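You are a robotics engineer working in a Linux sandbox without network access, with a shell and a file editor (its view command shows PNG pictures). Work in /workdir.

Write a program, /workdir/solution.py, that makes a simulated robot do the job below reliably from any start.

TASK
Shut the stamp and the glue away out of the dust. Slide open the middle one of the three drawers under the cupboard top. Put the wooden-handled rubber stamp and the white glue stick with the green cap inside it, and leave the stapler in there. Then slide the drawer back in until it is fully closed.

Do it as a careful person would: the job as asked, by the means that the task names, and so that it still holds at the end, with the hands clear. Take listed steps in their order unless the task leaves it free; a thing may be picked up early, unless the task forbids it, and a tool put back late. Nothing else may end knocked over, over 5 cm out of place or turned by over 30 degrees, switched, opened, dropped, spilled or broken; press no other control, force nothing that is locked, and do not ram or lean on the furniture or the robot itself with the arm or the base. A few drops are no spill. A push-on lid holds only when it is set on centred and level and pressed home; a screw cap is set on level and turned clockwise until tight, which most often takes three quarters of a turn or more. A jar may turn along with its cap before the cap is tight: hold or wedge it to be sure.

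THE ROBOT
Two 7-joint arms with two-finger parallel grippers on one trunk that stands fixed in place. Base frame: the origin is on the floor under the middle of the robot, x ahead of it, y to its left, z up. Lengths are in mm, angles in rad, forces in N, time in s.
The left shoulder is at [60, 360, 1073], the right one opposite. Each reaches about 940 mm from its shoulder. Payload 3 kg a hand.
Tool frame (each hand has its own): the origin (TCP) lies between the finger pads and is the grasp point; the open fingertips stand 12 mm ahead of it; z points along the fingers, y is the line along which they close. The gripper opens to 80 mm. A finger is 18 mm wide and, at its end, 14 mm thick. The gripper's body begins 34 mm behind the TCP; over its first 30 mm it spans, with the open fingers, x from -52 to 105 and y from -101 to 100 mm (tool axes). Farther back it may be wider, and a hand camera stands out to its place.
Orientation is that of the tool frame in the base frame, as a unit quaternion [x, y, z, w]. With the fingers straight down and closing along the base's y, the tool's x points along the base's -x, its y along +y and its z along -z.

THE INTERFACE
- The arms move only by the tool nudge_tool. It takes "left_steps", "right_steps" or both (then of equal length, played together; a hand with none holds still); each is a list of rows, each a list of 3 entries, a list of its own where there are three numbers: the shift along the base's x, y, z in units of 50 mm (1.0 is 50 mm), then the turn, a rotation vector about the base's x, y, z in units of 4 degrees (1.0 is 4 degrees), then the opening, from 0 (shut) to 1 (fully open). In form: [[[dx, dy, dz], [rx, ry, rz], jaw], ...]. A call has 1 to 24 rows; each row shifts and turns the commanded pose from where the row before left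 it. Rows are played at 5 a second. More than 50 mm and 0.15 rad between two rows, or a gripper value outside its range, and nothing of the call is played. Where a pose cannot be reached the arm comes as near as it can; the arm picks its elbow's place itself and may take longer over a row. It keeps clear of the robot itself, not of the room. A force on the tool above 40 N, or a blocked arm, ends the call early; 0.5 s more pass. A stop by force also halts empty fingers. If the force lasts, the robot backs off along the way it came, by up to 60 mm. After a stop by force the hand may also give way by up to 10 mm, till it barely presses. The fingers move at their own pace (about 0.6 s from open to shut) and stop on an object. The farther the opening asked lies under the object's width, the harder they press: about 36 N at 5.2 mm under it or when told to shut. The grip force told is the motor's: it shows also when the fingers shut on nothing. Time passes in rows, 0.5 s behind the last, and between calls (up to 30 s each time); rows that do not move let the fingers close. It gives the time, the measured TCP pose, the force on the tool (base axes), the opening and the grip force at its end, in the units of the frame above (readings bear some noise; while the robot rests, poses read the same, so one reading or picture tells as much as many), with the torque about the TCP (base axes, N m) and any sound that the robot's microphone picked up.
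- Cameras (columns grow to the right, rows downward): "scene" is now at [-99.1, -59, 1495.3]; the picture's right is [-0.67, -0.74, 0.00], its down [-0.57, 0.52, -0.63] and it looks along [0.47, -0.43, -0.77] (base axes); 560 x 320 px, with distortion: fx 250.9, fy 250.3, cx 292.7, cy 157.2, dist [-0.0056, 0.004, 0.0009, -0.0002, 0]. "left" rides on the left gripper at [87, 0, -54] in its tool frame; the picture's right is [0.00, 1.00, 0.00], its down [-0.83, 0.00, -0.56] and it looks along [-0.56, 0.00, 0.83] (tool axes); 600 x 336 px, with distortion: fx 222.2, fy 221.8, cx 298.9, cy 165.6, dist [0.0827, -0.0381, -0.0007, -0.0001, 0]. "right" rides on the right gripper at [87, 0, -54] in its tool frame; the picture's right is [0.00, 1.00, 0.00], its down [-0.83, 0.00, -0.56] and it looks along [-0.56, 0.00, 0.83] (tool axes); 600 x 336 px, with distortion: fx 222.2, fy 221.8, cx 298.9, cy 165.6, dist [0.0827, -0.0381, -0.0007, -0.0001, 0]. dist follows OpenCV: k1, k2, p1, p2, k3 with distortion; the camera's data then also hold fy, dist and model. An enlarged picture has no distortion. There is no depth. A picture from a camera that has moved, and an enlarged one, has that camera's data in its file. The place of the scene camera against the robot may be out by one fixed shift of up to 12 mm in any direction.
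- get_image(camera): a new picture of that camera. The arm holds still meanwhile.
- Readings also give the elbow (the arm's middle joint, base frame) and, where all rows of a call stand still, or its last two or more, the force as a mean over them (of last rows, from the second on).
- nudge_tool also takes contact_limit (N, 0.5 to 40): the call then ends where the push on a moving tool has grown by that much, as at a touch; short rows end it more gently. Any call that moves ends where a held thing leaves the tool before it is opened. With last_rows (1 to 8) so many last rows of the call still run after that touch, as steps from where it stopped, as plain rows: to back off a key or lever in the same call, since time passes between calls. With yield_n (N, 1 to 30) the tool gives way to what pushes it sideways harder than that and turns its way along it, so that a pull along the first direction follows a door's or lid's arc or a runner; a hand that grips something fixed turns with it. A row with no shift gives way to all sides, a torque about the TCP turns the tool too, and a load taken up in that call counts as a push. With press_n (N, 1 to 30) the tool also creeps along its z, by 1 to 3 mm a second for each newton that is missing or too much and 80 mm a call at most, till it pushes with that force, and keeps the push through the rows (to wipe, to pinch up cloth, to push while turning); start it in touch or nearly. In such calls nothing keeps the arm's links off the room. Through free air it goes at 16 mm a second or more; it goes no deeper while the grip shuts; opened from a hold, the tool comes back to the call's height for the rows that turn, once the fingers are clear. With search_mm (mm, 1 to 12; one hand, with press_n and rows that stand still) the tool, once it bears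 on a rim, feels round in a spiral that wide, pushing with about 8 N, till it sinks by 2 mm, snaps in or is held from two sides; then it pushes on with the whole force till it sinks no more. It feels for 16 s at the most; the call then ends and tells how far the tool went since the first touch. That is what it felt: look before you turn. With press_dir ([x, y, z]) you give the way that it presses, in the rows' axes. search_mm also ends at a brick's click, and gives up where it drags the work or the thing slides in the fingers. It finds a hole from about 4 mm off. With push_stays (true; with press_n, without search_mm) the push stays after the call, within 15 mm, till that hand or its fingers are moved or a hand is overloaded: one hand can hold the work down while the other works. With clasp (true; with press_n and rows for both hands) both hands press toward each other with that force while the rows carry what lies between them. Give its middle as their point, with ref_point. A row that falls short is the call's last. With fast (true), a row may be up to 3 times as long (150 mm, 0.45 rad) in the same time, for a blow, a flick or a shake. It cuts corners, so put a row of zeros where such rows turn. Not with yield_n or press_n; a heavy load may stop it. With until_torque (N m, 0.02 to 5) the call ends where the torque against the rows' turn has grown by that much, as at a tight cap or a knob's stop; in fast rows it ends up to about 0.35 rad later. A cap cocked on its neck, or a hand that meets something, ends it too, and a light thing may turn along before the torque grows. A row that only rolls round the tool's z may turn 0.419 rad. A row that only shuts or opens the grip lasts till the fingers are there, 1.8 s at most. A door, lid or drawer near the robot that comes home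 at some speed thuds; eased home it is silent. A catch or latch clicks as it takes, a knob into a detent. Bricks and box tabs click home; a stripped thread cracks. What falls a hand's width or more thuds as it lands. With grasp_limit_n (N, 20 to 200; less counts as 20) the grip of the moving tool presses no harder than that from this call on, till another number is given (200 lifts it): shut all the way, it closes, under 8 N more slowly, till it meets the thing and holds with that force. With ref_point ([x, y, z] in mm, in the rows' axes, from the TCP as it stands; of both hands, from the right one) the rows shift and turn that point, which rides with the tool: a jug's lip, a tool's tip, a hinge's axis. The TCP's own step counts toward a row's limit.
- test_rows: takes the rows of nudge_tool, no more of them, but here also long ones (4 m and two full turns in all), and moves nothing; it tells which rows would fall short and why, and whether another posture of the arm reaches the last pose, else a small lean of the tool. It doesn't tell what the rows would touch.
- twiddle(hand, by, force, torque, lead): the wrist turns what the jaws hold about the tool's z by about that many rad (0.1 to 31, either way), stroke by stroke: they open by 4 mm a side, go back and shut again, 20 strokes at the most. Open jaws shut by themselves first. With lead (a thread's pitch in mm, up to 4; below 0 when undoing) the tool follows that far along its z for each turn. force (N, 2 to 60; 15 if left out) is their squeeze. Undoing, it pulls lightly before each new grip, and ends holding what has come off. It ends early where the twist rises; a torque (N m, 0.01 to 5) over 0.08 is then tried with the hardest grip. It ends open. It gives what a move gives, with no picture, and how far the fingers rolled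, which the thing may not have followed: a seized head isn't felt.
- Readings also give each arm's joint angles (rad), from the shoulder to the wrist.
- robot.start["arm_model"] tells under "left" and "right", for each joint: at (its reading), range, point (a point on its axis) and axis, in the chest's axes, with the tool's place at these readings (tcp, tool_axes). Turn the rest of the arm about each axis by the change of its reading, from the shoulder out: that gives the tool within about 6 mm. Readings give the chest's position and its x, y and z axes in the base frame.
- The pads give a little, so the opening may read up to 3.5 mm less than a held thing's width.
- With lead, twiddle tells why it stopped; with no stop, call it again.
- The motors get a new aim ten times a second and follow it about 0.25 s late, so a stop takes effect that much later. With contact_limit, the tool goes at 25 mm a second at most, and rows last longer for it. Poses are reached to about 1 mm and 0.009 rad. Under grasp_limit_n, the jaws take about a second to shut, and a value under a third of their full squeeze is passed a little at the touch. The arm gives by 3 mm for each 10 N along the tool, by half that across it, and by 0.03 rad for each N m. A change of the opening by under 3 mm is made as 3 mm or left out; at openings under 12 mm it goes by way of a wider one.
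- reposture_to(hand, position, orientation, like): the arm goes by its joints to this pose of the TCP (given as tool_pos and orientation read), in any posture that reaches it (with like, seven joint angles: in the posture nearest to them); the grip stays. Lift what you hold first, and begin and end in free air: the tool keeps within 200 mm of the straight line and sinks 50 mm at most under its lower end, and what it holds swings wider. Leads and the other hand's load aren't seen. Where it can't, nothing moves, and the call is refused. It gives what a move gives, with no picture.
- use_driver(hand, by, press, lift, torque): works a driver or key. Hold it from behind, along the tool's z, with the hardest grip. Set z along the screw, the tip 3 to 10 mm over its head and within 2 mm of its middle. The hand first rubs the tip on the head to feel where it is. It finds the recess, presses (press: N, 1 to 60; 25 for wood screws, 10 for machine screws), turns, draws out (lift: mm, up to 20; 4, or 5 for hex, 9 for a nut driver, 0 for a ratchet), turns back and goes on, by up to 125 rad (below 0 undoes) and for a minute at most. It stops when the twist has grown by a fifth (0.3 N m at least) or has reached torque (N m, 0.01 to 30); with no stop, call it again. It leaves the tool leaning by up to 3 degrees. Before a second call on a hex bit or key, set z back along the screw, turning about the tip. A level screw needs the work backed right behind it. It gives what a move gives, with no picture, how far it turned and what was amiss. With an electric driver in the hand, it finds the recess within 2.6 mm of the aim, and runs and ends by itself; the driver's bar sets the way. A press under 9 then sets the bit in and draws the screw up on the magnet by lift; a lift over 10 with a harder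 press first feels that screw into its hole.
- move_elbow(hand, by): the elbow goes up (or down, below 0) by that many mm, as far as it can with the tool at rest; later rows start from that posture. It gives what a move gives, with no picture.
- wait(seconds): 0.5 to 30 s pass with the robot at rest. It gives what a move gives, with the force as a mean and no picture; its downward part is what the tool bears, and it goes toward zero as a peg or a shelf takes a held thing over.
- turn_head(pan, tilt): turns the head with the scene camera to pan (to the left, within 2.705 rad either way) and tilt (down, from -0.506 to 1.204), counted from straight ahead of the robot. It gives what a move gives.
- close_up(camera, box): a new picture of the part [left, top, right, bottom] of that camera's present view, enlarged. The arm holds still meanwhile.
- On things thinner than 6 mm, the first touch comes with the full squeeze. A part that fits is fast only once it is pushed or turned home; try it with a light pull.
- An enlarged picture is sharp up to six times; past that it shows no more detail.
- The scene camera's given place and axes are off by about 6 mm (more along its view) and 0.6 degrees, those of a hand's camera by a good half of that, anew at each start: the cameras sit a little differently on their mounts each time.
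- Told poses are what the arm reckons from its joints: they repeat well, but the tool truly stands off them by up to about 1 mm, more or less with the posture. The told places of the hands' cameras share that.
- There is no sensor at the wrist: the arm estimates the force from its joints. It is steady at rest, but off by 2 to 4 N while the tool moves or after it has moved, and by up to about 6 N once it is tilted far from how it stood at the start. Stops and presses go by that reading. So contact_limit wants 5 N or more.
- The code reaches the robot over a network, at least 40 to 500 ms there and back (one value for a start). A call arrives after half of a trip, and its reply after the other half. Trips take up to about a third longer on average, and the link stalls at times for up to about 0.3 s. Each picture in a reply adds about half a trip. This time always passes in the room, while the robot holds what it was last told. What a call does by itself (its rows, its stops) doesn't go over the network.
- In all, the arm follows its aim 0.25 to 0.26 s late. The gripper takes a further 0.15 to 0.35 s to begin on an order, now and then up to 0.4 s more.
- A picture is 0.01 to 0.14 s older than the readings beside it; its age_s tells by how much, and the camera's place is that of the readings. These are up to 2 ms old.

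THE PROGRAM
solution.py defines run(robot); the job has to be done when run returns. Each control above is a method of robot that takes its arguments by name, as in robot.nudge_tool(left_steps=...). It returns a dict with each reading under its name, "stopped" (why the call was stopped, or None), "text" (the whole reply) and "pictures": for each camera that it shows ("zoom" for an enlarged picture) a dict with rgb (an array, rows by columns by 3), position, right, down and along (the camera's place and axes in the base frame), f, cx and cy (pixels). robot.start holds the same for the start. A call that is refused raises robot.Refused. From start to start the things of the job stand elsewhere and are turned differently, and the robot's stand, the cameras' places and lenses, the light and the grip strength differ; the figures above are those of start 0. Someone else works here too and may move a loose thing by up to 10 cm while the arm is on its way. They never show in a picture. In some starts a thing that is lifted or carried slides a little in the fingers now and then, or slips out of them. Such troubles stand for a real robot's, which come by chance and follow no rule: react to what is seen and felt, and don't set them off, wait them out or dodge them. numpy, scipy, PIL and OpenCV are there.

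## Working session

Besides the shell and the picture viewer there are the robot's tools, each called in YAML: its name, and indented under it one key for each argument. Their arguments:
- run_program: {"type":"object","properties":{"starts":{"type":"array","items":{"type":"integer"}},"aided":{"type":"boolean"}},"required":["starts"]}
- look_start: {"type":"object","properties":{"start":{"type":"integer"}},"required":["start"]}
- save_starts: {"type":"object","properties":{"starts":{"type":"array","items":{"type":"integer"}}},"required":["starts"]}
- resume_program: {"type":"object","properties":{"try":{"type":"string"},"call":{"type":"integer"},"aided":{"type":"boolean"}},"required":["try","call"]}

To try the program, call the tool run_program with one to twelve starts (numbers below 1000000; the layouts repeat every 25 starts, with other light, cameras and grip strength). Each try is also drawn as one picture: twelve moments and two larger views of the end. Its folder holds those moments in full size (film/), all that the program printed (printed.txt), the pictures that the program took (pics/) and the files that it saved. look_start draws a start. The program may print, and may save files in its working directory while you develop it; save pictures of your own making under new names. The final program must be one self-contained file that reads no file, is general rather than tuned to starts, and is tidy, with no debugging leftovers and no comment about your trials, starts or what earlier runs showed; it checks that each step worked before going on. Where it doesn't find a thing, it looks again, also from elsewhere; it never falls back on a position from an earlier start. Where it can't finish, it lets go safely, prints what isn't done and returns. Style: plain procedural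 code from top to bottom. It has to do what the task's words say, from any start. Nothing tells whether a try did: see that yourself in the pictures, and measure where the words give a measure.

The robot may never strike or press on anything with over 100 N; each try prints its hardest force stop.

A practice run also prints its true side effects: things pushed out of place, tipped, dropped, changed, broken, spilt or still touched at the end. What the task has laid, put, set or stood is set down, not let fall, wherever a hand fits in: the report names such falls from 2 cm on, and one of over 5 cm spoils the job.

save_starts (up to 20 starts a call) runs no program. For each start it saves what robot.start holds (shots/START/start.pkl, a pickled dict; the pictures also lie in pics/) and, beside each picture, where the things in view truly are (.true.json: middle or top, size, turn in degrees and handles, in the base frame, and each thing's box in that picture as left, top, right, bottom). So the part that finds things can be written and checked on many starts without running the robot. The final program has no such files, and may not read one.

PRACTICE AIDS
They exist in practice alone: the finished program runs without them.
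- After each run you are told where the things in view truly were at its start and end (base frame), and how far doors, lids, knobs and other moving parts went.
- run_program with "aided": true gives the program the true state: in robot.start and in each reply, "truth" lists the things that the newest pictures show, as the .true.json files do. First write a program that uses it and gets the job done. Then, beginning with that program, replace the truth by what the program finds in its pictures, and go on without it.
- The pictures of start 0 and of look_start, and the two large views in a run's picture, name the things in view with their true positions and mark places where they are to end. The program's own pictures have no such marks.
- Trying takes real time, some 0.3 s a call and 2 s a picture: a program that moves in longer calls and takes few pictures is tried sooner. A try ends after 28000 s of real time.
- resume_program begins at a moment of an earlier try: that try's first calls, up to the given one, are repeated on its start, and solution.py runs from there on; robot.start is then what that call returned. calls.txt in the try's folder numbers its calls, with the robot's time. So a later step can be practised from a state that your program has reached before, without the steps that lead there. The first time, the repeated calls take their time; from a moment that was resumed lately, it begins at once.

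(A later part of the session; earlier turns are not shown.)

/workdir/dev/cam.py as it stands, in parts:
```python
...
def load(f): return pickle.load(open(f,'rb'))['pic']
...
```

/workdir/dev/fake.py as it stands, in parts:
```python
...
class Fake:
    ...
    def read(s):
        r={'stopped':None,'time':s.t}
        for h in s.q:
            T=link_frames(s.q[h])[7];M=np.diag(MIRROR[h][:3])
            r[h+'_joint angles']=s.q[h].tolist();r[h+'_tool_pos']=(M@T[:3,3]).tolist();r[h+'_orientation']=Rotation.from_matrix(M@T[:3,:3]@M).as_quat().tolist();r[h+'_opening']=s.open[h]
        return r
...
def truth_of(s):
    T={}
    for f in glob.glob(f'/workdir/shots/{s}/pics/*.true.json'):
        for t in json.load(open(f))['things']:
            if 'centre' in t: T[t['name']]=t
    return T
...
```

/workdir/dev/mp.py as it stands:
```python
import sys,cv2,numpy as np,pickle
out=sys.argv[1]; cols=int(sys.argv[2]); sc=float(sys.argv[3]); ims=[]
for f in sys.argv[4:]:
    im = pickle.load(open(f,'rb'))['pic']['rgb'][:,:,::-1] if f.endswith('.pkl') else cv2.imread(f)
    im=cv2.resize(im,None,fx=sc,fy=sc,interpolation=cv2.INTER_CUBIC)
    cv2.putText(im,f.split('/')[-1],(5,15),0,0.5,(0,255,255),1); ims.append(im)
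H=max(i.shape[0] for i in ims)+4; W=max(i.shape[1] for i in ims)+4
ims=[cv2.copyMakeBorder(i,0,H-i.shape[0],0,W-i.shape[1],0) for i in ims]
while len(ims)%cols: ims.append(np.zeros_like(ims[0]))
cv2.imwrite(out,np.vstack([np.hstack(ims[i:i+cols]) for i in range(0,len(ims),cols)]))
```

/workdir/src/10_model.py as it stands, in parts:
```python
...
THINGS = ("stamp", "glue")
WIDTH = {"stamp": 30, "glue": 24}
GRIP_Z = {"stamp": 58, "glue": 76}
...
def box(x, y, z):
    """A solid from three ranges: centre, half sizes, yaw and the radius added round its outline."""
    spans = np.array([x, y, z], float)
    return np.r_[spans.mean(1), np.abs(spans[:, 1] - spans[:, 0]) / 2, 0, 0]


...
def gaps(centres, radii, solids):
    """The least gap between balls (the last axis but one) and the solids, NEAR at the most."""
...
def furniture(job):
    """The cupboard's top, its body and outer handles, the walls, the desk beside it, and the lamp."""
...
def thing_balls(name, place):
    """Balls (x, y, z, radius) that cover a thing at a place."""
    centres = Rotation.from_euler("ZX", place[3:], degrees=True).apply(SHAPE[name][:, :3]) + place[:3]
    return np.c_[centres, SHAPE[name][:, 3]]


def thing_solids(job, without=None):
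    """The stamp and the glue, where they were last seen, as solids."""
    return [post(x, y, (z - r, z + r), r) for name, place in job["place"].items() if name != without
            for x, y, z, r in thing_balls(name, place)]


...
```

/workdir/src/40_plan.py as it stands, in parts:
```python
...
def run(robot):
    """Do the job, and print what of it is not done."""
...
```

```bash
    count = int(abs(stroke) / 7) + 4
    eased = (1 - np.cos(np.linspace(0, np.pi, count + 1)[1:])) / 2
    done = drive(job, hand, [shifted(start, x=stroke * part) for part in eased], 0)
    job["pulled"] -= job["pose"][hand][0] - start[0]
    return done


def slide_by_handle(job, pulled):
    """Take the handle with the right hand, slide the drawer till it is out so far, and let go."""
    go_home(job)
    way = way_to_handle(job)
    gap, _ = foresee(job, "right", from_here(job, "right", *way), furniture(job), 30)
    if gap.min() < 0:
        raise GiveUp("the right hand cannot reach the handle")
    go(job, "right", way[:-1], 30)
    drive(job, "right", way[-1:], 30, mm=6, contact_limit=12)
    if 6 < set_fingers(job, "right", 0) < 14:
        if pulled > 0:
            slide(job, "right", pulled)
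        elif slide(job, "right", min(job["pulled"], 8)):
            drive(job, "right", [shifted(job["pose"]["right"], x=20)], 0, mm=0.5, contact_limit=10)
            job["pulled"] = max(job["handle"][0] - job["state"]["right_tool_pos"][0], 0)
    set_fingers(job, "right", 30)
    above, aside, _, _ = way_to_handle(job)
    go(job, "right", [shifted(job["pose"]["right"], back=30)], 30, mm=12)
    go(job, "right", [aside, above, HOME["right"]], 30)


def slide_by_front(job, pulled):
    """Pinch the drawer's front from above with the left hand, slide it so far out, and let go."""
    go_home(job)
    if not (travel(job, "right", PARK["right"]) and travel(job, "left", HOME["left"])):
        raise GiveUp("the hands cannot change places")
    x = job["handle"][0] - job["pulled"] + np.mean(PANEL_X)
    grips = np.array([(x, job["handle"][1] + y, PANEL_Z + z, yaw, 0, -tilt * np.sign(yaw))
                      for z in (-5, 0) for y in (0, 50) for tilt in (0, 12) for yaw in (-90, 90)])
    ends = shifted(grips, x=job["pulled"] - pulled)
    ways = from_here(job, "left", shifted(grips, z=170), grips, ends, shifted(ends, z=170), HOME["left"])
    gap, _ = foresee(job, "left", ways, furniture(job) + job["clutter"] + thing_solids(job), 50)
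    best = (np.minimum(gap.min(1), 10) - 0.3 * np.arange(len(grips))).argmax()
    if gap[best].min() < 2:
        raise GiveUp("the left hand cannot reach the drawer's front")
    go(job, "left", [ways[best, 1], shifted(grips[best], z=35)], 50)
    drive(job, "left", [grips[best]], 50, mm=6, contact_limit=10)
    if 13 < set_fingers(job, "left", 0) < 23:
        slide(job, "left", pulled)
    set_fingers(job, "left", 50)
    go(job, "left", [shifted(job["pose"]["left"], z=170), HOME["left"]], 50)
    go(job, "left", [PARK["left"]], 80)


def open_drawer(job):
    """Draw the drawer out by its handle, and where the right hand runs out of room go on with the left."""
    go_home(job)
    job["handover"] = handle_reach(job)
    for _ in range(4):
        if job["pulled"] < job["handover"] - 10:
            slide_by_handle(job, job["handover"])
        elif job["pulled"] < OPEN_BY - 20:
            slide_by_front(job, OPEN_BY)
    if job["pulled"] < OPEN_BY - 60:
        raise GiveUp("the drawer did not slide open")
    look_in_drawer(job, [])


def shut_drawer(job):
    """Slide the drawer home. True if its handle is then seen in line with the other two."""
    for _ in range(5):
        if job["pulled"] > job["handover"] + 10:
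            slide_by_front(job, job["handover"])
        else:
            slide_by_handle(job, 0)
            if job["pulled"] < 30 and measure_drawer(job) and job["pulled"] < 1.8:
                return True
    return False


# ---------------------------------------------------------------- planning a pick and a place

LOOK_BACK = 95
GRASP_OPENING = 76
CARRY_Z = TOP_Z + 105
LYING_GRIP_Z = 18


def grasp_choices(job, name):
    """The grasps of a thing that the right hand can get to, with their gaps and postures."""
    place = job["place"][name]
    x, y, z = place[:3] + turned(np.array([[0, 0, GRIP_Z[name]]]), place[None])[0, 0]
    if place[4]:
        yaws = [yaw for yaw in place[3] % 180 + np.arange(-270, 271, 180) if -120 < yaw < 260]
        grasps = grid([x], [y], [TOP_Z + LYING_GRIP_Z], yaws, [0], np.arange(-48, 41, 8))
    else:
        grasps = grid([x], [y], [z], np.arange(-90, 241, 15), [0], [0, 10, -10, 20, -20, 30, -30, 38, -38, 45, -45, -53, -60])
    ways = from_here(job, "right", shifted(grasps, back=LOOK_BACK, z=40), shifted(grasps, back=LOOK_BACK), grasps)
    gap, joints = foresee(job, "right", ways, all_solids(job, name), GRASP_OPENING)
    good = gap.min(1) > (0.5 if place[4] else MIN_GAP)
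    return {"pose": grasps[good], "gap": gap.min(1)[good], "joints": joints[good]}


def drawer_spots(job):
    """Where in the open drawer a thing might be stood, as (x, y, z, the hand's yaw, cost)."""
    return grid(job["handle"][0] - job["pulled"] + np.array([110, 145, 165, 177, 190, 210, 245]),
                job["handle"][1] + np.array([-58, 58]), [FLOOR_Z], [-105, -90, -75, 0, 75, 90, 105, 180, 255], [0])


def resting_spots(job, name, yaws):
    """Free places on the cupboard, well within reach, where a thing can be put down to be gripped anew."""
    points = grid(job["handle"][0] + np.arange(80, 300, 20), job["handle"][1] + np.arange(-80, 220, 20), [TOP_Z + 12])
    room = gaps(points[:, None], 0, furniture(job)[1:] + job["clutter"] + thing_solids(job, name))
    cost = (0.5 * np.maximum(np.linalg.norm(points[:, :2] - ARM_BASE[:2], axis=1), 770)
            + 0.1 * np.linalg.norm(points[:, :2] - job["place"][name][:2], axis=1) - room + 1000 * (room < 45))
    return np.array([(*points[i, :2], TOP_Z, yaw, cost[i]) for i in np.argsort(cost)[:8] for yaw in yaws])


def plan_carry(job, name, grasps, spots, least, stand_up=False):
    """The best way (grasp, up, over, goal) from one of the grasps to one of the spots, or None.

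    It keeps the least gap all along. With stand_up the hand tilts a lying thing upright on the way.
    """
    place, solids, opening = job["place"][name], all_solids(job, name), WIDTH[name] + 18
    which, where = (index.ravel() for index in np.indices((len(grasps["pose"]), len(spots))))
    starts, spots = grasps["pose"][which], spots[where]
    goals = np.c_[spots[:, :2], spots[:, 2] + starts[:, 2] - TOP_Z, spots[:, 3], starts[:, 4:]]
    if stand_up:
        goals[:, 2] = spots[:, 2] + GRIP_Z[name]
        goals[:, 5] += 90 * np.sin(np.radians(place[3] - starts[:, 3]))
    balls = thing_balls(name, place)
    load = np.concatenate([(balls[:, :3] - starts[:, None, :3]) @ tool_axes(starts),
                           np.broadcast_to(balls[:, 3:], (len(starts), len(balls), 1))], 2)
    hand = np.vstack([BALLS[BALL_LINK == 7, 1:], finger_balls(opening)])
    riding = np.concatenate([np.tile(hand, (len(goals), 1, 1)), load], 1)
    centres = goals[:, None, :3] + riding[..., :3] @ tool_axes(goals).swapaxes(1, 2)
    centres[:, len(hand):, 2] += 18
    fit = gaps(centres, riding[..., 3], solids)
    cost = (spots[:, 4] + 0.35 * np.abs(goals[:, 5]) + 0.02 * np.abs(goals[:, 3] - starts[:, 3])
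            - 0.5 * np.minimum(grasps["gap"][which], 25))
    order = np.argsort(cost - 1.5 * np.minimum(fit, 16))
    order = order[fit[order] > least]
    for first in range(0, min(len(order), 1200), 150):
        pick = order[first:first + 150]
        start, goal = starts[pick], goals[pick]
        height = np.full(len(pick), CARRY_Z + GRIP_Z[name])
        up, over = np.c_[start[:, :2], height, start[:, 3:]], np.c_[goal[:, :2], height, goal[:, 3:]]
        rising, joints = foresee(job, "right", np.stack([start, up], 1), solids, opening, grasps["joints"][which[pick]])
        gap, _ = foresee(job, "right", np.stack([up, over, shifted(goal, z=18)], 1), solids, opening, joints, load[pick])
        gap = np.where(rising.min(1) > MIN_GAP, np.minimum(gap.min(1), fit[pick]), -NEAR)
        if gap.max() > least:
            best = np.where(gap > least, cost[pick] - 1.5 * np.minimum(gap, 16), np.inf).argmin()
            return np.array([start[best], up[best], over[best], goal[best]])
    return None


def plan_move(job, name):
    """A way that takes a thing into the drawer, or else to a place and attitude from which it can go there."""
    grasps, place = grasp_choices(job, name), job["place"][name]
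    if not len(grasps["pose"]):
        return None
    resting = resting_spots(job, name, range(-90, 241, 30))
    if place[4]:
        options = [(grasps, resting, MIN_GAP, True)]
        toward_top = np.sin(np.radians(place[3] - grasps["pose"][:, 3])) > 0
        for chosen, yaws in ((toward_top, (150, 180)), (~toward_top, (-30, 0))):
            if chosen.any():
                options.append(({key: value[chosen] for key, value in grasps.items()}, resting_spots(job, name, yaws), 0.5))
    else:
        options = [(grasps, drawer_spots(job), 7), (grasps, resting, MIN_GAP), (grasps, drawer_spots(job), 3)]
        if job["rests"][name] > 1:
            options.insert(1, options.pop())
    for option in options:
        way = plan_carry(job, name, *option)
        if way is not None:
            return way
    return None


# ---------------------------------------------------------------- picking and placing

def holds(job):
    """Whether the right hand's shut fingers have something between them."""
    return 8 < job["state"]["right_opening"] < 40


def pick_up(job, name, grasp):
    """Close in on a thing, looking twice on the way, and grip it. If that fails, withdraw and return False."""
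    planned = job["place"][name]
    trusted = np.linalg.norm(planned[:3] - job["doubted"]) < 4
    outside = [shifted(grasp, back=LOOK_BACK, z=40), shifted(grasp, back=LOOK_BACK)]
    go(job, "right", outside, GRASP_OPENING)
    for back in (40, 0):
        if not (still_there(job, name) or trusted):
            job["doubted"] = planned[:3]
            break
        aim = shifted(grasp, *(job["place"][name] - planned)[:3], back=back)
        if not drive(job, "right", [aim], GRASP_OPENING, mm=10, contact_limit=12):
            break
    else:
        if abs(set_fingers(job, "right", 0) - WIDTH[name]) < 4:
            return True
        set_fingers(job, "right", GRASP_OPENING)
    job["doubted"] = planned[:3]
    go(job, "right", outside[::-1], GRASP_OPENING, mm=20)
    return False


def set_down(job, goal):
    """Lower the held thing till it bears on something. True if that is about the height of the goal."""
    if not drive(job, "right", [shifted(goal, z=35)], 0, mm=16):
        return False
    for _ in range(3):
        height = job["pose"]["right"][2]
        drive(job, "right", [shifted(goal, z=-8)], 0, mm=2, contact_limit=6)
        now = job["pose"]["right"][2]
        if not holds(job) or now < goal[2] + 4 or now > height - 3:
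            break
    return holds(job) and now < goal[2] + 26


def rise(job, height, opening):
    """Go straight up to a height. True if nothing stopped the hand."""
    here = job["pose"]["right"]
    return drive(job, "right", [np.r_[here[:2], max(here[2], height), here[3:]]], opening, mm=16)


def move_thing(job, name, way):
    """Take a thing along a planned way. If it cannot be set down at the end, it goes back where it stood."""
    _, up, over, goal = way
    if not pick_up(job, name, way[0]):
        return
    start, job["carrying"] = job["pose"]["right"], True
    placed = (rise(job, up[2], 0) and holds(job) and drive(job, "right", [over], 0, mm=24) and holds(job)
              and set_down(job, goal))
    if not placed and holds(job):
        placed = rise(job, up[2], 0) and drive(job, "right", [np.r_[start[:2], up[2], start[3:]]], 0, mm=24)
        if not (placed and set_down(job, start)) and holds(job):
            raise GiveUp(f"the {name} could not be set down")
    opening = WIDTH[name] + 18 if holds(job) else 0
    set_fingers(job, "right", opening)
    job["carrying"] = False
    if not rise(job, up[2], opening):
        raise GiveUp("the right hand could not withdraw")
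    del job["place"][name]
    job["rests"][name] += goal[2] > TOP_Z
    if job["pose"]["right"][0] < job["handle"][0] + TOP_X[0]:
        look_in_drawer(job, [name])


def in_drawer(job, name):
    """Whether a thing was last seen in the drawer."""
    return name in job["place"] and job["place"][name][2] < WALL_Z


def fill_drawer(job):
    """Look, plan and move, over and over, till both things are in the drawer or nothing more can be done."""
    for _ in range(12):
        waiting = [name for name in THINGS if not in_drawer(job, name)]
        if not waiting:
            return
        survey(job, waiting)
        missing = [name for name in waiting if name not in job["place"]]
        if missing:
            look_in_drawer(job, missing)
        go_home(job)
        for name in sorted(set(waiting) - set(missing), key=lambda name: job["place"][name][0]):
            way = plan_move(job, name)
            if way is not None:
                move_thing(job, name, way)
                break
        else:
            return


def let_go(job):
    """After a failure: set down what is carried, open the fingers that hold something, and draw them back."""
    if job["carrying"] and holds(job):
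        here = job["pose"]["right"]
        drive(job, "right", [np.r_[here[:2], FLOOR_Z + 40, here[3:]]], 0, mm=4, contact_limit=7)
    for hand in ("right", "left"):
        opening = job["state"][hand + "_opening"]
        if opening < 60:
            set_fingers(job, hand, opening + 18)
            drive(job, hand, [shifted(job["pose"][hand], back=35)], opening + 18, mm=8, contact_limit=12)


def run(robot):
    """Do the job, and print what of it is not done."""
    job = {"robot": robot, "state": robot.start, "pose": {}, "pulled": 0, "stapler": None, "clutter": [],
           "place": {}, "carrying": False, "doubted": np.zeros(3), "rests": dict.fromkeys(THINGS, 0)}
    for hand in ("left", "right"):
        job["pose"][hand] = measured_pose(job, hand, np.zeros(6))
    shut = False
    try:
        go(job, "left", [PARK["left"]], 80)
        go(job, "right", [HOME["right"]], 80)
        settle_at_home(job)
        find_drawers(job)
        job["clutter"] = [box(*top_spans(job), (TOP_Z, TOP_Z + 100))]
        open_drawer(job)
        fill_drawer(job)
        shut = shut_drawer(job)
        go_home(job)
    except (GiveUp, robot.Refused) as trouble:
        print("Stopped:", trouble)
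        try:
            let_go(job)
        except robot.Refused as refusal:
            print("The hands could not be freed:", refusal)
    for name in THINGS:
        if not in_drawer(job, name):
            print(f"Not done: the {name} was not seen in the drawer.")
    if not shut:
        print("Not done: the drawer was not seen fully closed.")
EOF
cat > dev/hooks.py <<'EOF'


# ---------------------------------------------------------------- DEV HOOKS
import pickle, inspect
np.set_printoptions(precision=1, suppress=True, linewidth=220)
NAMES={'stamp':'rubber stamp','glue':'glue stick'}
COUNT=[0]; TRUE={}; LOGF=open('log.txt','w',buffering=1)
def L(job,*a): print(f"{job['state']['time']:.0f}",*a,file=LOGF)
def note(job,r,where):
    t=r.get('truth'); t=t['things'] if isinstance(t,dict) else t
    T={}
    for a in t or []: T.setdefault(a['name'],{}).update(a)
    for n,a in T.items():
        if 'centre' not in a: continue
        if n in TRUE and 'drawer' not in n and not job['carrying'] and a['centre'][2]>790 and np.linalg.norm(np.subtract(a['centre'],TRUE[n]['centre']))>4 and not TRUE[n].get('held'):
            print('  MOVED',round(job['state']['time']),where,n,TRUE[n]['centre'],a['centre'],a.get('tilt'))
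        TRUE[n]=dict(a,held=job['carrying'])
    if job['carrying']:
        for m in NAMES.values():
            if m in TRUE: TRUE[m]['held']=True
    return T
_take_reading=take_reading
def take_reading(job,reply):
    _take_reading(job,reply); who=[f.function for f in inspect.stack()[1:4]]; note(job,reply,who[-1])
    h='left' if 'slide_by_front' in [f.function for f in inspect.stack()] else 'right'
    L(job,'mv',who,reply[h+'_tool_pos'],'F',reply[h+'_ft_force'],'open',reply[h+'_opening'],'q',reply[h+'_joint angles'],reply['stopped'],[(TRUE[m]['centre'],TRUE[m]['tilt']) for m in NAMES.values() if m in TRUE])
    if reply['stopped'] and 'as much as was asked' not in str(reply['stopped']): print('  STOP',reply['time'],who,reply[h+'_tool_pos'],reply['stopped'])
    if 'heard' in reply['text']: print('  SOUND',reply['time'],who,[l for l in reply['text'].split('\n') if 'heard' in l])
    return reply
def take_view(job):
    r=job["robot"].get_image(camera="right"); view = make_view(r["pictures"]["right"])
    view["pose"] = measured_pose(job, "right", job["pose"]["right"])
    view["eye"] += tool_axes(view["pose"]) @ job["camera_error"]
    who=[f.function for f in inspect.stack()[1:] if f.function not in ('look_from','<listcomp>')][0]; COUNT[0]+=1
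    pickle.dump({'pic':r["pictures"]["right"],'truth':note(job,r,who),'pose':view['pose'],'err':job['camera_error'],'pulled':job['pulled'],'handle':job.get('handle'),'place':dict(job['place'])},open(f'{COUNT[0]:03d}_{who}.pkl','wb'))
    return view
def terr(n,p):
    a=TRUE.get(NAMES[n])
    if a is None: return ''
    c=p[:3]+turned(np.array([[0,0,{'glue':48.5,'stamp':39}[n]]]),p[None])[0,0]
    return f"err {c-a['centre']} {(p[3]-a['yaw']+90)%180-90:.0f} tilt {a['tilt']}"
JOB=[None]
_search=search
def search(views,name,x,y,z):
    p,m=_search(views,name,x,y,z); L(JOB[0],'search',inspect.stack()[1].function,name,p,' '.join(f'{v:.2f}' for v in m),terr(name,p)); return p,m
def wrap(name,after):
    f=globals()[name]
    def g(job,*a,**k):
        JOB[0]=job; r=f(job,*a,**k); after(job,r,*a); return r
    globals()[name]=g
wrap('find_drawers',lambda job,r: L(job,'handle',job['handle'],'cam',job['camera_error'],job['pulled'],TRUE.get('middle cupboard drawer',{}).get('handles')))
wrap('measure_drawer',lambda job,r: L(job,'measure',r,job['handle'],round(job['pulled'],2)))
wrap('survey',lambda job,r,n: L(job,'clutter',len(job['views']),*[c[:7]-np.r_[job['handle'],0,0,0,0,0] for c in job['clutter']]))
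wrap('look_in_drawer',lambda job,r,n: L(job,'stapler',job['stapler'][[0,1,6]]-[job['pulled'],0,0],TRUE.get('stapler',{}).get('centre')))
def _st(job,r,n):
    L(job,'still',n,r,terr(n,job['place'][n]))
    if not r: print('  VETO',round(job['state']['time']),n,terr(n,job['place'][n]))
wrap('still_there',_st)
def _pl(job,w,n): L(job,'plan',n,None if w is None else (w[0].round().tolist(),w[-1].round().tolist()))
wrap('plan_move',_pl)
def _pk(job,r,n,g):
    L(job,'pick',n,r,job['state']['right_opening']);print(n[0].upper() if r else 'nopick '+n,end=' ')
wrap('pick_up',_pk)
def _sd(job,r,g):
    d=job['pose']['right'][2]-g[2];L(job,'down',r,round(d,1));print(('in' if g[2]<790 else 'rest')+f'{d:+.0f}'+('' if r else ' FAILED'),end='; ')
wrap('set_down',_sd)
wrap('shut_drawer',lambda job,r: print('shut',r,round(job['pulled'],1),'t',round(job['state']['time'])))
def _tr(job,r,h,g):
    if not r: L(job,'NOWAY',h,job['pose'][h],g)
wrap('travel',_tr)
EOF
cat > build.sh <<'EOF'
cd /workdir; cat src/10_model.py src/20_motion.py src/30_see.py src/35_look.py src/40_plan.py "$@" > solution.py; python3 -m py_compile solution.py
EOF
sh build.sh dev/hooks.py; python3 -m pyflakes solution.py; wc solution.py
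```

```text
 1142  7012 56167 solution.py
python3.13: No module named pyflakes
```

```bash
cd /workdir && cat > dev/smoke.py <<'EOF'
"""Kinematic smoke test with stubbed perception. usage: smoke.py [lie=glue] [move=1] starts..."""
import sys,os
exec(open('/workdir/dev/fake.py').read())
for f in ('10_model','20_motion','30_see','35_look','40_plan'): exec(open(f'/workdir/src/{f}.py').read())
opt=dict(a.split('=') for a in sys.argv[1:] if '=' in a);rng=np.random.default_rng(int(opt.get('seed',0)))
W={}
class F2(Fake):
    Refused=ZeroDivisionError
    def __init__(s,n):
        d=pickle.load(open(f'/workdir/shots/{n}/start.pkl','rb'));Fake.__init__(s,d);T=truth_of(n);s.start=s.read();s.held=None;s.log=[]
        h=W['h']=np.array(T['middle cupboard drawer']['handles'][0][:2]);c=T.get('parcel scale',{'centre':np.r_[h+[170,230]]})['centre']
        W['clutter']=[box((h[0]+79,h[0]+150),(h[1]-103,h[1]+53),(800,874)),box((c[0]-114,c[0]+114),(c[1]-89,c[1]+89),(800,822)),box((h[0]+330,h[0]+412),(h[1]+215,h[1]+332),(800,822))]
        W['place']={k:np.r_[T[m]['centre'][:2],800,T[m]['yaw'],0] for k,m in (('stamp','rubber stamp'),('glue','glue stick'))}
        for k in THINGS:
            if opt.get('lie')==k or opt.get('move')==k:
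                for _ in range(200):
                    p=W['place'][k].copy();p[3]=rng.uniform(0,360);a=rng.uniform(0,6.3)
                    if 'lie' in opt: p[2]+=WIDTH[k]/2;p[4]=90
                    else: p[:2]+=rng.uniform(40,100)*np.array([np.cos(a),np.sin(a)])
                    b=thing_balls(k,p);job={'handle':h,'place':W['place']}
                    if gaps(b[None,:,:3],b[:,3],W['clutter']+furniture(job)[4:]+thing_solids(job,k))[0]>8 and 50<b[:,0].min()-h[0] and b[:,0].max()-h[0]<430: W['place'][k]=p;break
                s.log.append(f"{(W['place'][k]-np.r_[h,0,0,0]).round()[[0,1,3]]}")
    def nudge_tool(s,**k):
        r=Fake.nudge_tool(s,**k);R=Rotation.from_quat(r['right_orientation']);p=np.array(r['right_tool_pos'])
        if 'right_steps' in k:
            shut=k['right_steps'][-1][2]==0
            if shut and s.held is None:
                for n,pl in W['place'].items():
                    Q=Rotation.from_euler('ZX',pl[3:],degrees=True)
                    if np.linalg.norm(pl[:3]+Q.apply([0,0,GRIP_Z[n]])-p)<8: s.held=(n,R.inv().apply(pl[:3]-p),R.inv()*Q)
            if s.held:
                n,d,Q=s.held
                if shut: s.open['right']=WIDTH[n]
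                else:
                    M=(R*Q).as_matrix();lean=np.degrees(np.arccos(np.clip(M[2,2],-1,1)));foot=p+R.apply(d);z=800 if foot[2]>780 else 649
                    W['place'][n]=np.r_[foot[:2],z+(lean>45)*WIDTH[n]/2,np.degrees(np.arctan2(M[1,0],M[0,0])),90*(lean>45)];s.held=None
                    s.log.append(f"{n[0]}>{'in' if z<700 else 'top'}/{lean:.0f}")
        return s.read()
def take_view(job): return {}
def spot_drawers(v): return W['h'].copy()
def camera_error(v): return np.zeros(3)
def fit_handle(v,g): return np.array(g)
def still_there(job,n): return True
def search(views,n,x,y,z): return W['place'][n].copy(),np.ones(len(views))*(abs(W['place'][n][2]-z)<30)
def unexplained(v,l,cells,z,s): return np.zeros(cells.shape[:2],bool)
def boxes_round(c,f,z,a): return W['clutter'][:] if a==1500 else [] if a==5000 else [np.r_[c[0,0,0]+120,W['h'][1],679,70,19,30,0,0]]
_travel=travel
def travel(job,h,g):
    r=_travel(job,h,g)
    if not r: job['robot'].log.append(f"NOWAY{(g-np.r_[job['handle'],0,0,0,0]).round()}")
    return r
for n in [int(a) for a in sys.argv[1:] if '=' not in a]:
    t=time.time();rb=F2(n);run(rb);print(n,*rb.log,f'sim {rb.t:.0f} cpu {time.time()-t:.0f}')
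EOF
(python3 dev/smoke.py 0 1 2 3 4 5 6 7 8 9 > /tmp/s1.txt 2>&1 &  python3 dev/smoke.py 10 11 12 13 14 15 16 17 18 19 > /tmp/s2.txt 2>&1; wait; cat /tmp/s1.txt /tmp/s2.txt)
```

```text
0 g>in/0 s>in/0 sim 182 cpu 4
1 s>in/0 g>in/0 sim 182 cpu 4
2 g>in/0 s>top/0 s>in/0 sim 208 cpu 6
3 g>in/0 s>in/0 sim 193 cpu 4
4 s>in/0 g>in/0 sim 180 cpu 5
5 s>in/0 g>in/0 sim 182 cpu 4
6 g>in/0 s>in/0 sim 181 cpu 5
7 s>in/0 g>in/0 sim 186 cpu 4
8 s>in/0 g>in/0 sim 181 cpu 5
9 s>in/0 g>in/0 sim 180 cpu 5
10 s>in/0 g>in/0 sim 189 cpu 4
11 g>in/0 s>in/0 sim 187 cpu 5
12 g>in/0 s>top/0 s>in/0 sim 206 cpu 6
13 g>in/0 s>in/0 sim 179 cpu 5
14 s>in/0 g>in/0 sim 185 cpu 5
15 NOWAY[ 130.  120. 1030.  -70.    0.    8.] g>in/0 NOWAY[ 130.  120. 1030.  -70.    0.    8.] s>in/0 sim 146 cpu 3
16 g>in/0 s>in/0 sim 188 cpu 4
17 g>in/0 s>top/0 s>in/0 sim 218 cpu 6
18 g>in/0 s>in/0 sim 194 cpu 4
19 g>in/0 s>in/0 sim 184 cpu 5
```

run_program:
  starts: [0,1,9]
  aided: true

```text
start 0: the program ran to its end; ended at 277 s after 124 calls; force stops 0; side effects: none; picture: runs/015_start0/film.png
truly, at the start (base frame, mm): middle cupboard drawer middle [711.0, -295.0, 685.0], slid to 0.0 (shut 0.0, open 290.0); rubber stamp middle [881.0, -250.0, 839.0], turned 127.0 degrees; glue stick middle [771.0, -355.0, 848.0], turned -155.0 degrees; parcel scale tare button middle [604.0, -174.0, 819.0], slid to -0.0 (shut 0.0, open 2.0); parcel scale middle [690.0, -119.0, 809.0], turned -90.0 degrees; tape dispenser middle [640.0, -320.0, 836.0], turned -90.0 degrees; left cupboard drawer middle [709.0, -61.0, 685.0], slid to 0.0 (shut 0.0, open 290.0)
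truly, at the end (base frame, mm): middle cupboard drawer middle [711.0, -295.0, 685.0], slid to -0.0 (shut 0.0, open 290.0); rubber stamp middle [716.0, -235.0, 688.0], turned -157.0 degrees; glue stick middle [704.0, -354.0, 697.0], turned -155.0 degrees; parcel scale tare button middle [604.0, -174.0, 819.0], slid to -0.0 (shut 0.0, open 2.0); tape dispenser middle [640.0, -320.0, 836.0], turned -90.0 degrees; parcel scale middle [690.0, -119.0, 809.0], turned -90.0 degrees
truly, parts that move: middle cupboard drawer slides from 0 (shut) to 290 (open) mm: 0 at the start, 0 to 278.1 on the way, -0 at the end; parcel scale tare button slides from 0 (shut) to 2 (open) mm: -0 at the start, -0 to -0 on the way, -0 at the end; left cupboard drawer slides from 0 (shut) to 290 (open) mm: 0 at the start, 0 to 0 on the way, 0 at the end; right cupboard drawer slides from 0 (shut) to 290 (open) mm: 0 at the start, 0 to 0 on the way, 0 at the end; left cupboard door turns from 0 (shut) to 90 (open) degrees: 0 at the start, 0 to 0 on the way, 0 at the end; right cupboard door turns from 0 (shut) to 90 (open) degrees: 0 at the start, 0 to 0 on the way, 0 at the end; stapler arm turns from 0 (shut) to 9 (open) degrees: -0 at the start, -0 to -0 on the way, -0 at the end; desk lamp switch slides from 0 (shut) to 2 (open) mm: -0 at the start, -0 to -0 on the way, -0 at the end
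G in-0; S in+0; shut True 0.7 t 274

start 1: the program ran to its end; ended at 324 s after 124 calls; force stops 0; side effects: none; picture: runs/015_start1/film.png
truly, at the start (base frame, mm): middle cupboard drawer middle [711.0, -295.0, 685.0], slid to 0.0 (shut 0.0, open 290.0); rubber stamp middle [727.0, -386.0, 839.0], turned 16.0 degrees; glue stick middle [848.0, -301.0, 848.0], turned 29.0 degrees; parcel scale tare button middle [604.0, -80.0, 819.0], slid to -0.0 (shut 0.0, open 2.0); parcel scale middle [690.0, -25.0, 809.0], turned -90.0 degrees; tape dispenser middle [640.0, -320.0, 836.0], turned -90.0 degrees
truly, at the end (base frame, mm): middle cupboard drawer middle [711.0, -295.0, 685.0], slid to 0.0 (shut 0.0, open 290.0); rubber stamp middle [703.0, -356.0, 688.0], turned -14.0 degrees; glue stick middle [705.0, -238.0, 697.0], turned 44.0 degrees; parcel scale tare button middle [604.0, -80.0, 819.0], slid to -0.0 (shut 0.0, open 2.0); tape dispenser middle [640.0, -320.0, 836.0], turned -90.0 degrees; parcel scale middle [690.0, -25.0, 809.0], turned -90.0 degrees
truly, parts that move: middle cupboard drawer slides from 0 (shut) to 290 (open) mm: 0 at the start, 0 to 276.6 on the way, 0 at the end; parcel scale tare button slides from 0 (shut) to 2 (open) mm: -0 at the start, -0 to -0 on the way, -0 at the end; left cupboard drawer slides from 0 (shut) to 290 (open) mm: 0 at the start, 0 to 0 on the way, 0 at the end; right cupboard drawer slides from 0 (shut) to 290 (open) mm: 0 at the start, 0 to 0 on the way, 0 at the end; left cupboard door turns from 0 (shut) to 90 (open) degrees: 0 at the start, 0 to 0 on the way, 0 at the end; right cupboard door turns from 0 (shut) to 90 (open) degrees: 0 at the start, 0 to 0 on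 the way, 0 at the end; stapler arm turns from 0 (shut) to 9 (open) degrees: -0 at the start, -0 to -0 on the way, -0 at the end; desk lamp switch slides from 0 (shut) to 2 (open) mm: -0 at the start, -0 to -0 on the way, -0 at the end
S in-1; G in+0; shut True 0.2 t 320

start 9: the program ran to its end; ended at 314 s after 125 calls; force stops 0; side effects: none; picture: runs/015_start9/film.png
truly, at the start (base frame, mm): middle cupboard drawer middle [711.0, -195.0, 685.0], slid to 0.0 (shut 0.0, open 290.0); rubber stamp middle [585.0, -27.0, 839.0], turned -125.0 degrees; glue stick middle [825.0, -84.0, 848.0], turned -40.0 degrees; parcel scale tare button middle [604.0, 52.0, 819.0], slid to -0.0 (shut 0.0, open 2.0); parcel scale middle [690.0, 107.0, 809.0], turned -90.0 degrees; tape dispenser middle [640.0, -220.0, 836.0], turned -90.0 degrees; desk lamp middle [781.0, -450.0, 1028.0], turned -90.0 degrees; left cupboard drawer middle [709.0, 38.0, 685.0], slid to 0.0 (shut 0.0, open 290.0); desk lamp switch middle [853.0, -497.0, 822.0], slid to -0.0 (shut 0.0, open 2.0); right cupboard drawer middle [708.0, -429.0, 685.0], slid to 0.0 (shut 0.0, open 290.0)
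truly, at the end (base frame, mm): middle cupboard drawer middle [711.0, -195.0, 685.0], slid to 0.0 (shut 0.0, open 290.0); rubber stamp middle [704.0, -251.0, 688.0], turned -169.0 degrees; glue stick middle [704.0, -135.0, 697.0], turned -40.0 degrees; tape dispenser middle [640.0, -220.0, 836.0], turned -90.0 degrees; parcel scale tare button middle [604.0, 52.0, 819.0], slid to -0.0 (shut 0.0, open 2.0)
truly, parts that move: middle cupboard drawer slides from 0 (shut) to 290 (open) mm: 0 at the start, 0 to 277.5 on the way, 0 at the end; parcel scale tare button slides from 0 (shut) to 2 (open) mm: -0 at the start, -0 to -0 on the way, -0 at the end; left cupboard drawer slides from 0 (shut) to 290 (open) mm: 0 at the start, 0 to 0 on the way, 0 at the end; desk lamp switch slides from 0 (shut) to 2 (open) mm: -0 at the start, -0 to -0 on the way, -0 at the end; right cupboard drawer slides from 0 (shut) to 290 (open) mm: 0 at the start, 0 to 0 on the way, 0 at the end; left cupboard door turns from 0 (shut) to 90 (open) degrees: 0 at the start, 0 to 0 on the way, 0 at the end; right cupboard door turns from 0 (shut) to 90 (open) degrees: 0 at the start, 0 to 0 on the way, 0 at the end; stapler arm turns from 0 (shut) to 9 (open) degrees: -0 at the start, -0 to -0 on the way, -0 at the end
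S in+0; G in+0; shut True 0.2 t 310
```

```bash
cd /workdir && for s in 0 1 9; do grep -v ' mv ' runs/015_start$s/log.txt | cut -c1-230; echo; done
```

```text
11 measure True [ 529.  -295.8] 0.59
11 handle [ 529.  -295.8] cam [-2.2  3.5  3. ] 0.5853561678053438 [[529.0, -295.0, 705.0]]
78 stapler [ 433.5 -294.8    0. ] [437.0, -295.0, 665.0]
93 search survey stamp [ 879.8 -250.6  800.   307.     0. ] 0.71 0.78 0.68 0.70 err [-1.2 -0.6  0. ] 0 tilt 0
93 search survey glue [ 770.6 -354.6  800.     0.     0. ] 0.82 0.99 0.92 0.79 err [-0.4  0.4  0.5] -25 tilt 0
93 clutter 4 [169.  178.5 811.  117.5  90.   11.    0. ] [114.  -21.5 811.   80.   37.5  11.   90. ] [369.  273.5 811.   60.   42.5  11.  -90. ] [111.5 -19.  837.   77.5  35.   37.   90. ]
98 plan glue ([771.0, -355.0, 876.0, -90.0, 0.0, 0.0], [428.0, -354.0, 725.0, -90.0, 0.0, 0.0])
103 search still_there stamp [ 862.6 -269.4  800.   170.     0. ] 0.27 err [-18.4 -19.4   0. ] 43 tilt 0
103 search still_there glue [ 771.4 -355.4  800.     0.     0. ] 1.01 err [ 0.4 -0.4  0.5] -25 tilt 0
103 still glue True err [0.4 0.  0.5] -25 tilt 0
106 search still_there stamp [ 829.2 -238.6  815.    59.    90. ] 0.25 err [-18.4  -8.7 -24. ] -68 tilt 0
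106 search still_there glue [ 771.4 -354.6  800.     0.     0. ] 1.05 err [0.4 0.4 0.5] -25 tilt 0
106 still glue True err [0.4 0.  0.5] -25 tilt 0
111 pick glue True 24.2
125 down True -0.5
140 search look_in_drawer glue [ 428. -355.  649.    0.    0.] 1.03 1.05 err [ 1.  -1.   0.5] -25 tilt 0
140 stapler [ 433.5 -297.3    0. ] [437.0, -295.0, 665.0]
154 search survey stamp [ 879.4 -251.   800.   306.     0. ] 0.70 0.78 0.70 0.71 err [-1.6 -1.   0. ] -1 tilt 0
154 clutter 4 [169.  178.5 811.  117.5  90.   11.    0. ] [114.  -21.5 811.   80.   37.5  11.   90. ] [369.  273.5 811.   60.   42.5  11.  -90. ] [114.  -21.5 837.   75.   37.5  37.   90. ]
158 plan stamp ([879.0, -251.0, 858.0, 30.0, 0.0, 10.0], [441.0, -238.0, 707.0, 105.0, 0.0, 10.0])
163 search still_there stamp [ 881.4 -250.2  800.   123.     0. ] 0.79 err [ 0.4 -0.2  0. ] -4 tilt 0
163 still stamp True err [-0.8 -1.   0. ] -2 tilt 0
166 search still_there stamp [ 881.  -250.6  800.   307.     0. ] 0.83 err [ 0.  -0.6  0. ] 0 tilt 0
166 still stamp True err [ 0.  -0.6  0. ] -1 tilt 0
171 pick stamp True 29.9
186 down True 0.2
202 search look_in_drawer stamp [ 439.6 -236.2  649.   201.     0. ] 0.80 0.73 err [ 0.6 -1.2  0. ] -2 tilt 0
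202 stapler [ 433.5 -294.8    0. ] [437.0, -295.0, 665.0]
274 measure True [ 528.9 -295.7] 0.74

14 measure True [ 529.1 -295. ] 0.25
14 handle [ 529.1 -295. ] cam [-3.  -4.3  1.3] 0.2483672936258472 [[529.0, -295.0, 705.0]]
95 stapler [ 431.1 -296.5    0. ] [439.0, -295.0, 665.0]
112 search survey stamp [ 728.3 -385.   800.    16.     0. ] 0.65 0.68 0.55 0.66 err [1.3 1.  0. ] 0 tilt 0
112 search survey glue [ 846.7 -300.6  800.     0.     0. ] 0.86 0.96 0.57 0.80 err [-1.3  0.4  0.5] -29 tilt 0
112 clutter 4 [166.5 273.5 811.  115.   85.   11.    0. ] [116.5 -24.  811.   77.5  35.   11.   90. ] [366.5 276.  811.   57.5  40.   11.   90. ] [114.  -19.  837.   72.5  32.5  37.  -90. ]
118 plan stamp ([728.0, -385.0, 858.0, 120.0, 0.0, 0.0], [428.0, -353.0, 707.0, 90.0, 0.0, 0.0])
125 search still_there stamp [ 726.3 -383.   800.   195.     0. ] 0.57 err [-0.7  3.   0. ] -1 tilt 0
125 search still_there glue [ 845.5 -299.8  800.     0.     0. ] 1.01 err [-2.5  1.2  0.5] -29 tilt 0
125 still stamp True err [-0.3  2.2  0. ] 1 tilt 0
129 search still_there stamp [ 727.1 -383.4  800.   194.     0. ] 0.64 err [0.1 2.6 0. ] -2 tilt 0
129 search still_there glue [ 865.9 -251.   812.   158.    90. ] 0.67 err [ 36.1  95.  -36. ] -51 tilt 0
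129 still stamp True err [-0.3  2.6  0. ] -1 tilt 0
135 pick stamp True 29.9
150 down True -0.6
168 search look_in_drawer stamp [ 428.1 -354.6  649.   169.     0. ] 0.84 0.71 err [1.1 1.4 0. ] 3 tilt 0
168 stapler [ 431.1 -296.5    0. ] [439.0, -295.0, 665.0]
185 search survey glue [ 846.7 -300.6  800.     0.     0. ] 0.87 0.95 0.56 0.78 err [-1.3  0.4  0.5] -29 tilt 0
185 clutter 4 [169.  273.5 811.  117.5  85.   11.    0. ] [116.5 -24.  811.   77.5  35.   11.   90. ] [369.  273.5 811.   60.   42.5  11.   90. ] [114.  -19.  837.   72.5  32.5  37.   90. ]
191 plan glue ([847.0, -301.0, 876.0, 60.0, 0.0, 10.0], [428.0, -237.0, 725.0, 75.0, 0.0, 10.0])
196 search still_there glue [ 849.1 -298.6  800.     0.     0. ] 1.02 err [1.1 2.4 0.5] -29 tilt 0
196 still glue True err [-0.1  0.4  0.5] -29 tilt 0
200 search still_there glue [ 849.1 -299.8  800.     0.     0. ] 0.98 err [1.1 1.2 0.5] -29 tilt 0
200 still glue True err [0.3 0.4 0.5] -29 tilt 0
206 pick glue True 24.1
222 down True 0.4
239 search look_in_drawer glue [ 429.7 -238.6  649.     0.     0. ] 1.02 0.97 err [ 0.7 -0.6  0.5] -44 tilt 0
239 stapler [ 431.1 -296.5    0. ] [439.0, -295.0, 665.0]
320 measure True [ 528.9 -295. ] 0.24

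11 measure True [ 528.6 -195.5] 0
11 handle [ 528.6 -195.5] cam [-3.8 -0.9 -1.3] 0 [[529.0, -195.0, 705.0]]
87 stapler [ 435.6 -197.    -0. ] [437.0, -195.0, 665.0]
105 search survey stamp [586.2 -28.7 800.   54.    0. ] 0.80 0.00 0.05 0.56 err [ 1.2 -1.7  0. ] -1 tilt 0
105 search survey glue [823.4 -85.9 800.    0.    0. ] 0.78 0.94 1.04 0.85 err [-1.6 -1.9  0.5] 40 tilt 0
105 clutter 4 [169.  288.5 811.  117.5  70.   11.    0. ] [114.  -24.  811.   77.5  32.5  11.  -90. ] [369.  273.5 811.   60.   42.5  11.   90. ] [114.  -24.  837.   77.5  32.5  37.   90. ]
112 plan stamp ([586.0, -29.0, 858.0, 135.0, 0.0, 0.0], [428.0, -254.0, 707.0, 90.0, 0.0, 0.0])
121 search still_there stamp [597.8 -31.9 800.   86.    0. ] 0.39 err [12.8 -4.9  0. ] 31 tilt 0
121 search still_there glue [ 689.  -220.3  800.     0.     0. ] 0.00 err [-136.  -136.3    0.5] 40 tilt 0
121 still stamp True err [ 2.  -0.9  0. ] -1 tilt 0
125 search still_there stamp [583.4 -24.3 800.  235.    0. ] 0.76 err [-1.6  2.7  0. ] 0 tilt 0
125 search still_there glue [ 689.  -220.3  800.     0.     0. ] 0.00 err [-136.  -136.3    0.5] 40 tilt 0
125 still stamp True err [ 2.  -0.5  0. ] -1 tilt 0
130 pick stamp True 29.8
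145 down True 0.2
161 search look_in_drawer stamp [ 428.  -249.9  649.    11.     0. ] 0.84 0.72 err [-0.   1.1  0. ] 1 tilt 0
161 stapler [ 433.1 -197.    -0. ] [437.0, -195.0, 665.0]
178 search survey glue [823.  -85.9 800.    0.    0. ] 0.80 0.94 1.05 0.85 err [-2.  -1.9  0.5] 40 tilt 0
178 clutter 4 [169.  288.5 811.  117.5  70.   11.    0. ] [114.  -24.  811.   77.5  32.5  11.  -90. ] [369.  273.5 811.   60.   42.5  11.   90. ] [114.  -24.  837.   77.5  32.5  37.   90. ]
183 plan glue ([823.0, -86.0, 876.0, 75.0, 0.0, 10.0], [428.0, -138.0, 725.0, 75.0, 0.0, 10.0])
189 search still_there glue [825.4 -81.1 800.    0.    0. ] 0.97 err [0.4 2.9 0.5] 40 tilt 0
189 still glue True err [-1.2 -1.9  0.5] 40 tilt 0
193 search still_there glue [825.8 -78.7 800.    0.    0. ] 0.88 err [0.8 5.3 0.5] 40 tilt 0
193 still glue True err [-1.2 -1.9  0.5] 40 tilt 0
198 pick glue True 24.3
213 down True 0.1
230 search look_in_drawer glue [ 428.4 -135.9  649.     0.     0. ] 0.98 0.96 err [ 0.4 -0.9  0.5] 40 tilt 0
230 stapler [ 435.6 -194.5    0. ] [437.0, -195.0, 665.0]
310 measure True [ 528.9 -195.6] 0.18
```

```bash
cd /workdir && python3 dev/mp.py /tmp/a.png 3 1 runs/015_start9/00[4-9]*.pkl runs/015_start9/01[0-3]*.pkl runs/015_start9/02[01]*.pkl
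```

```text
(no output)
```

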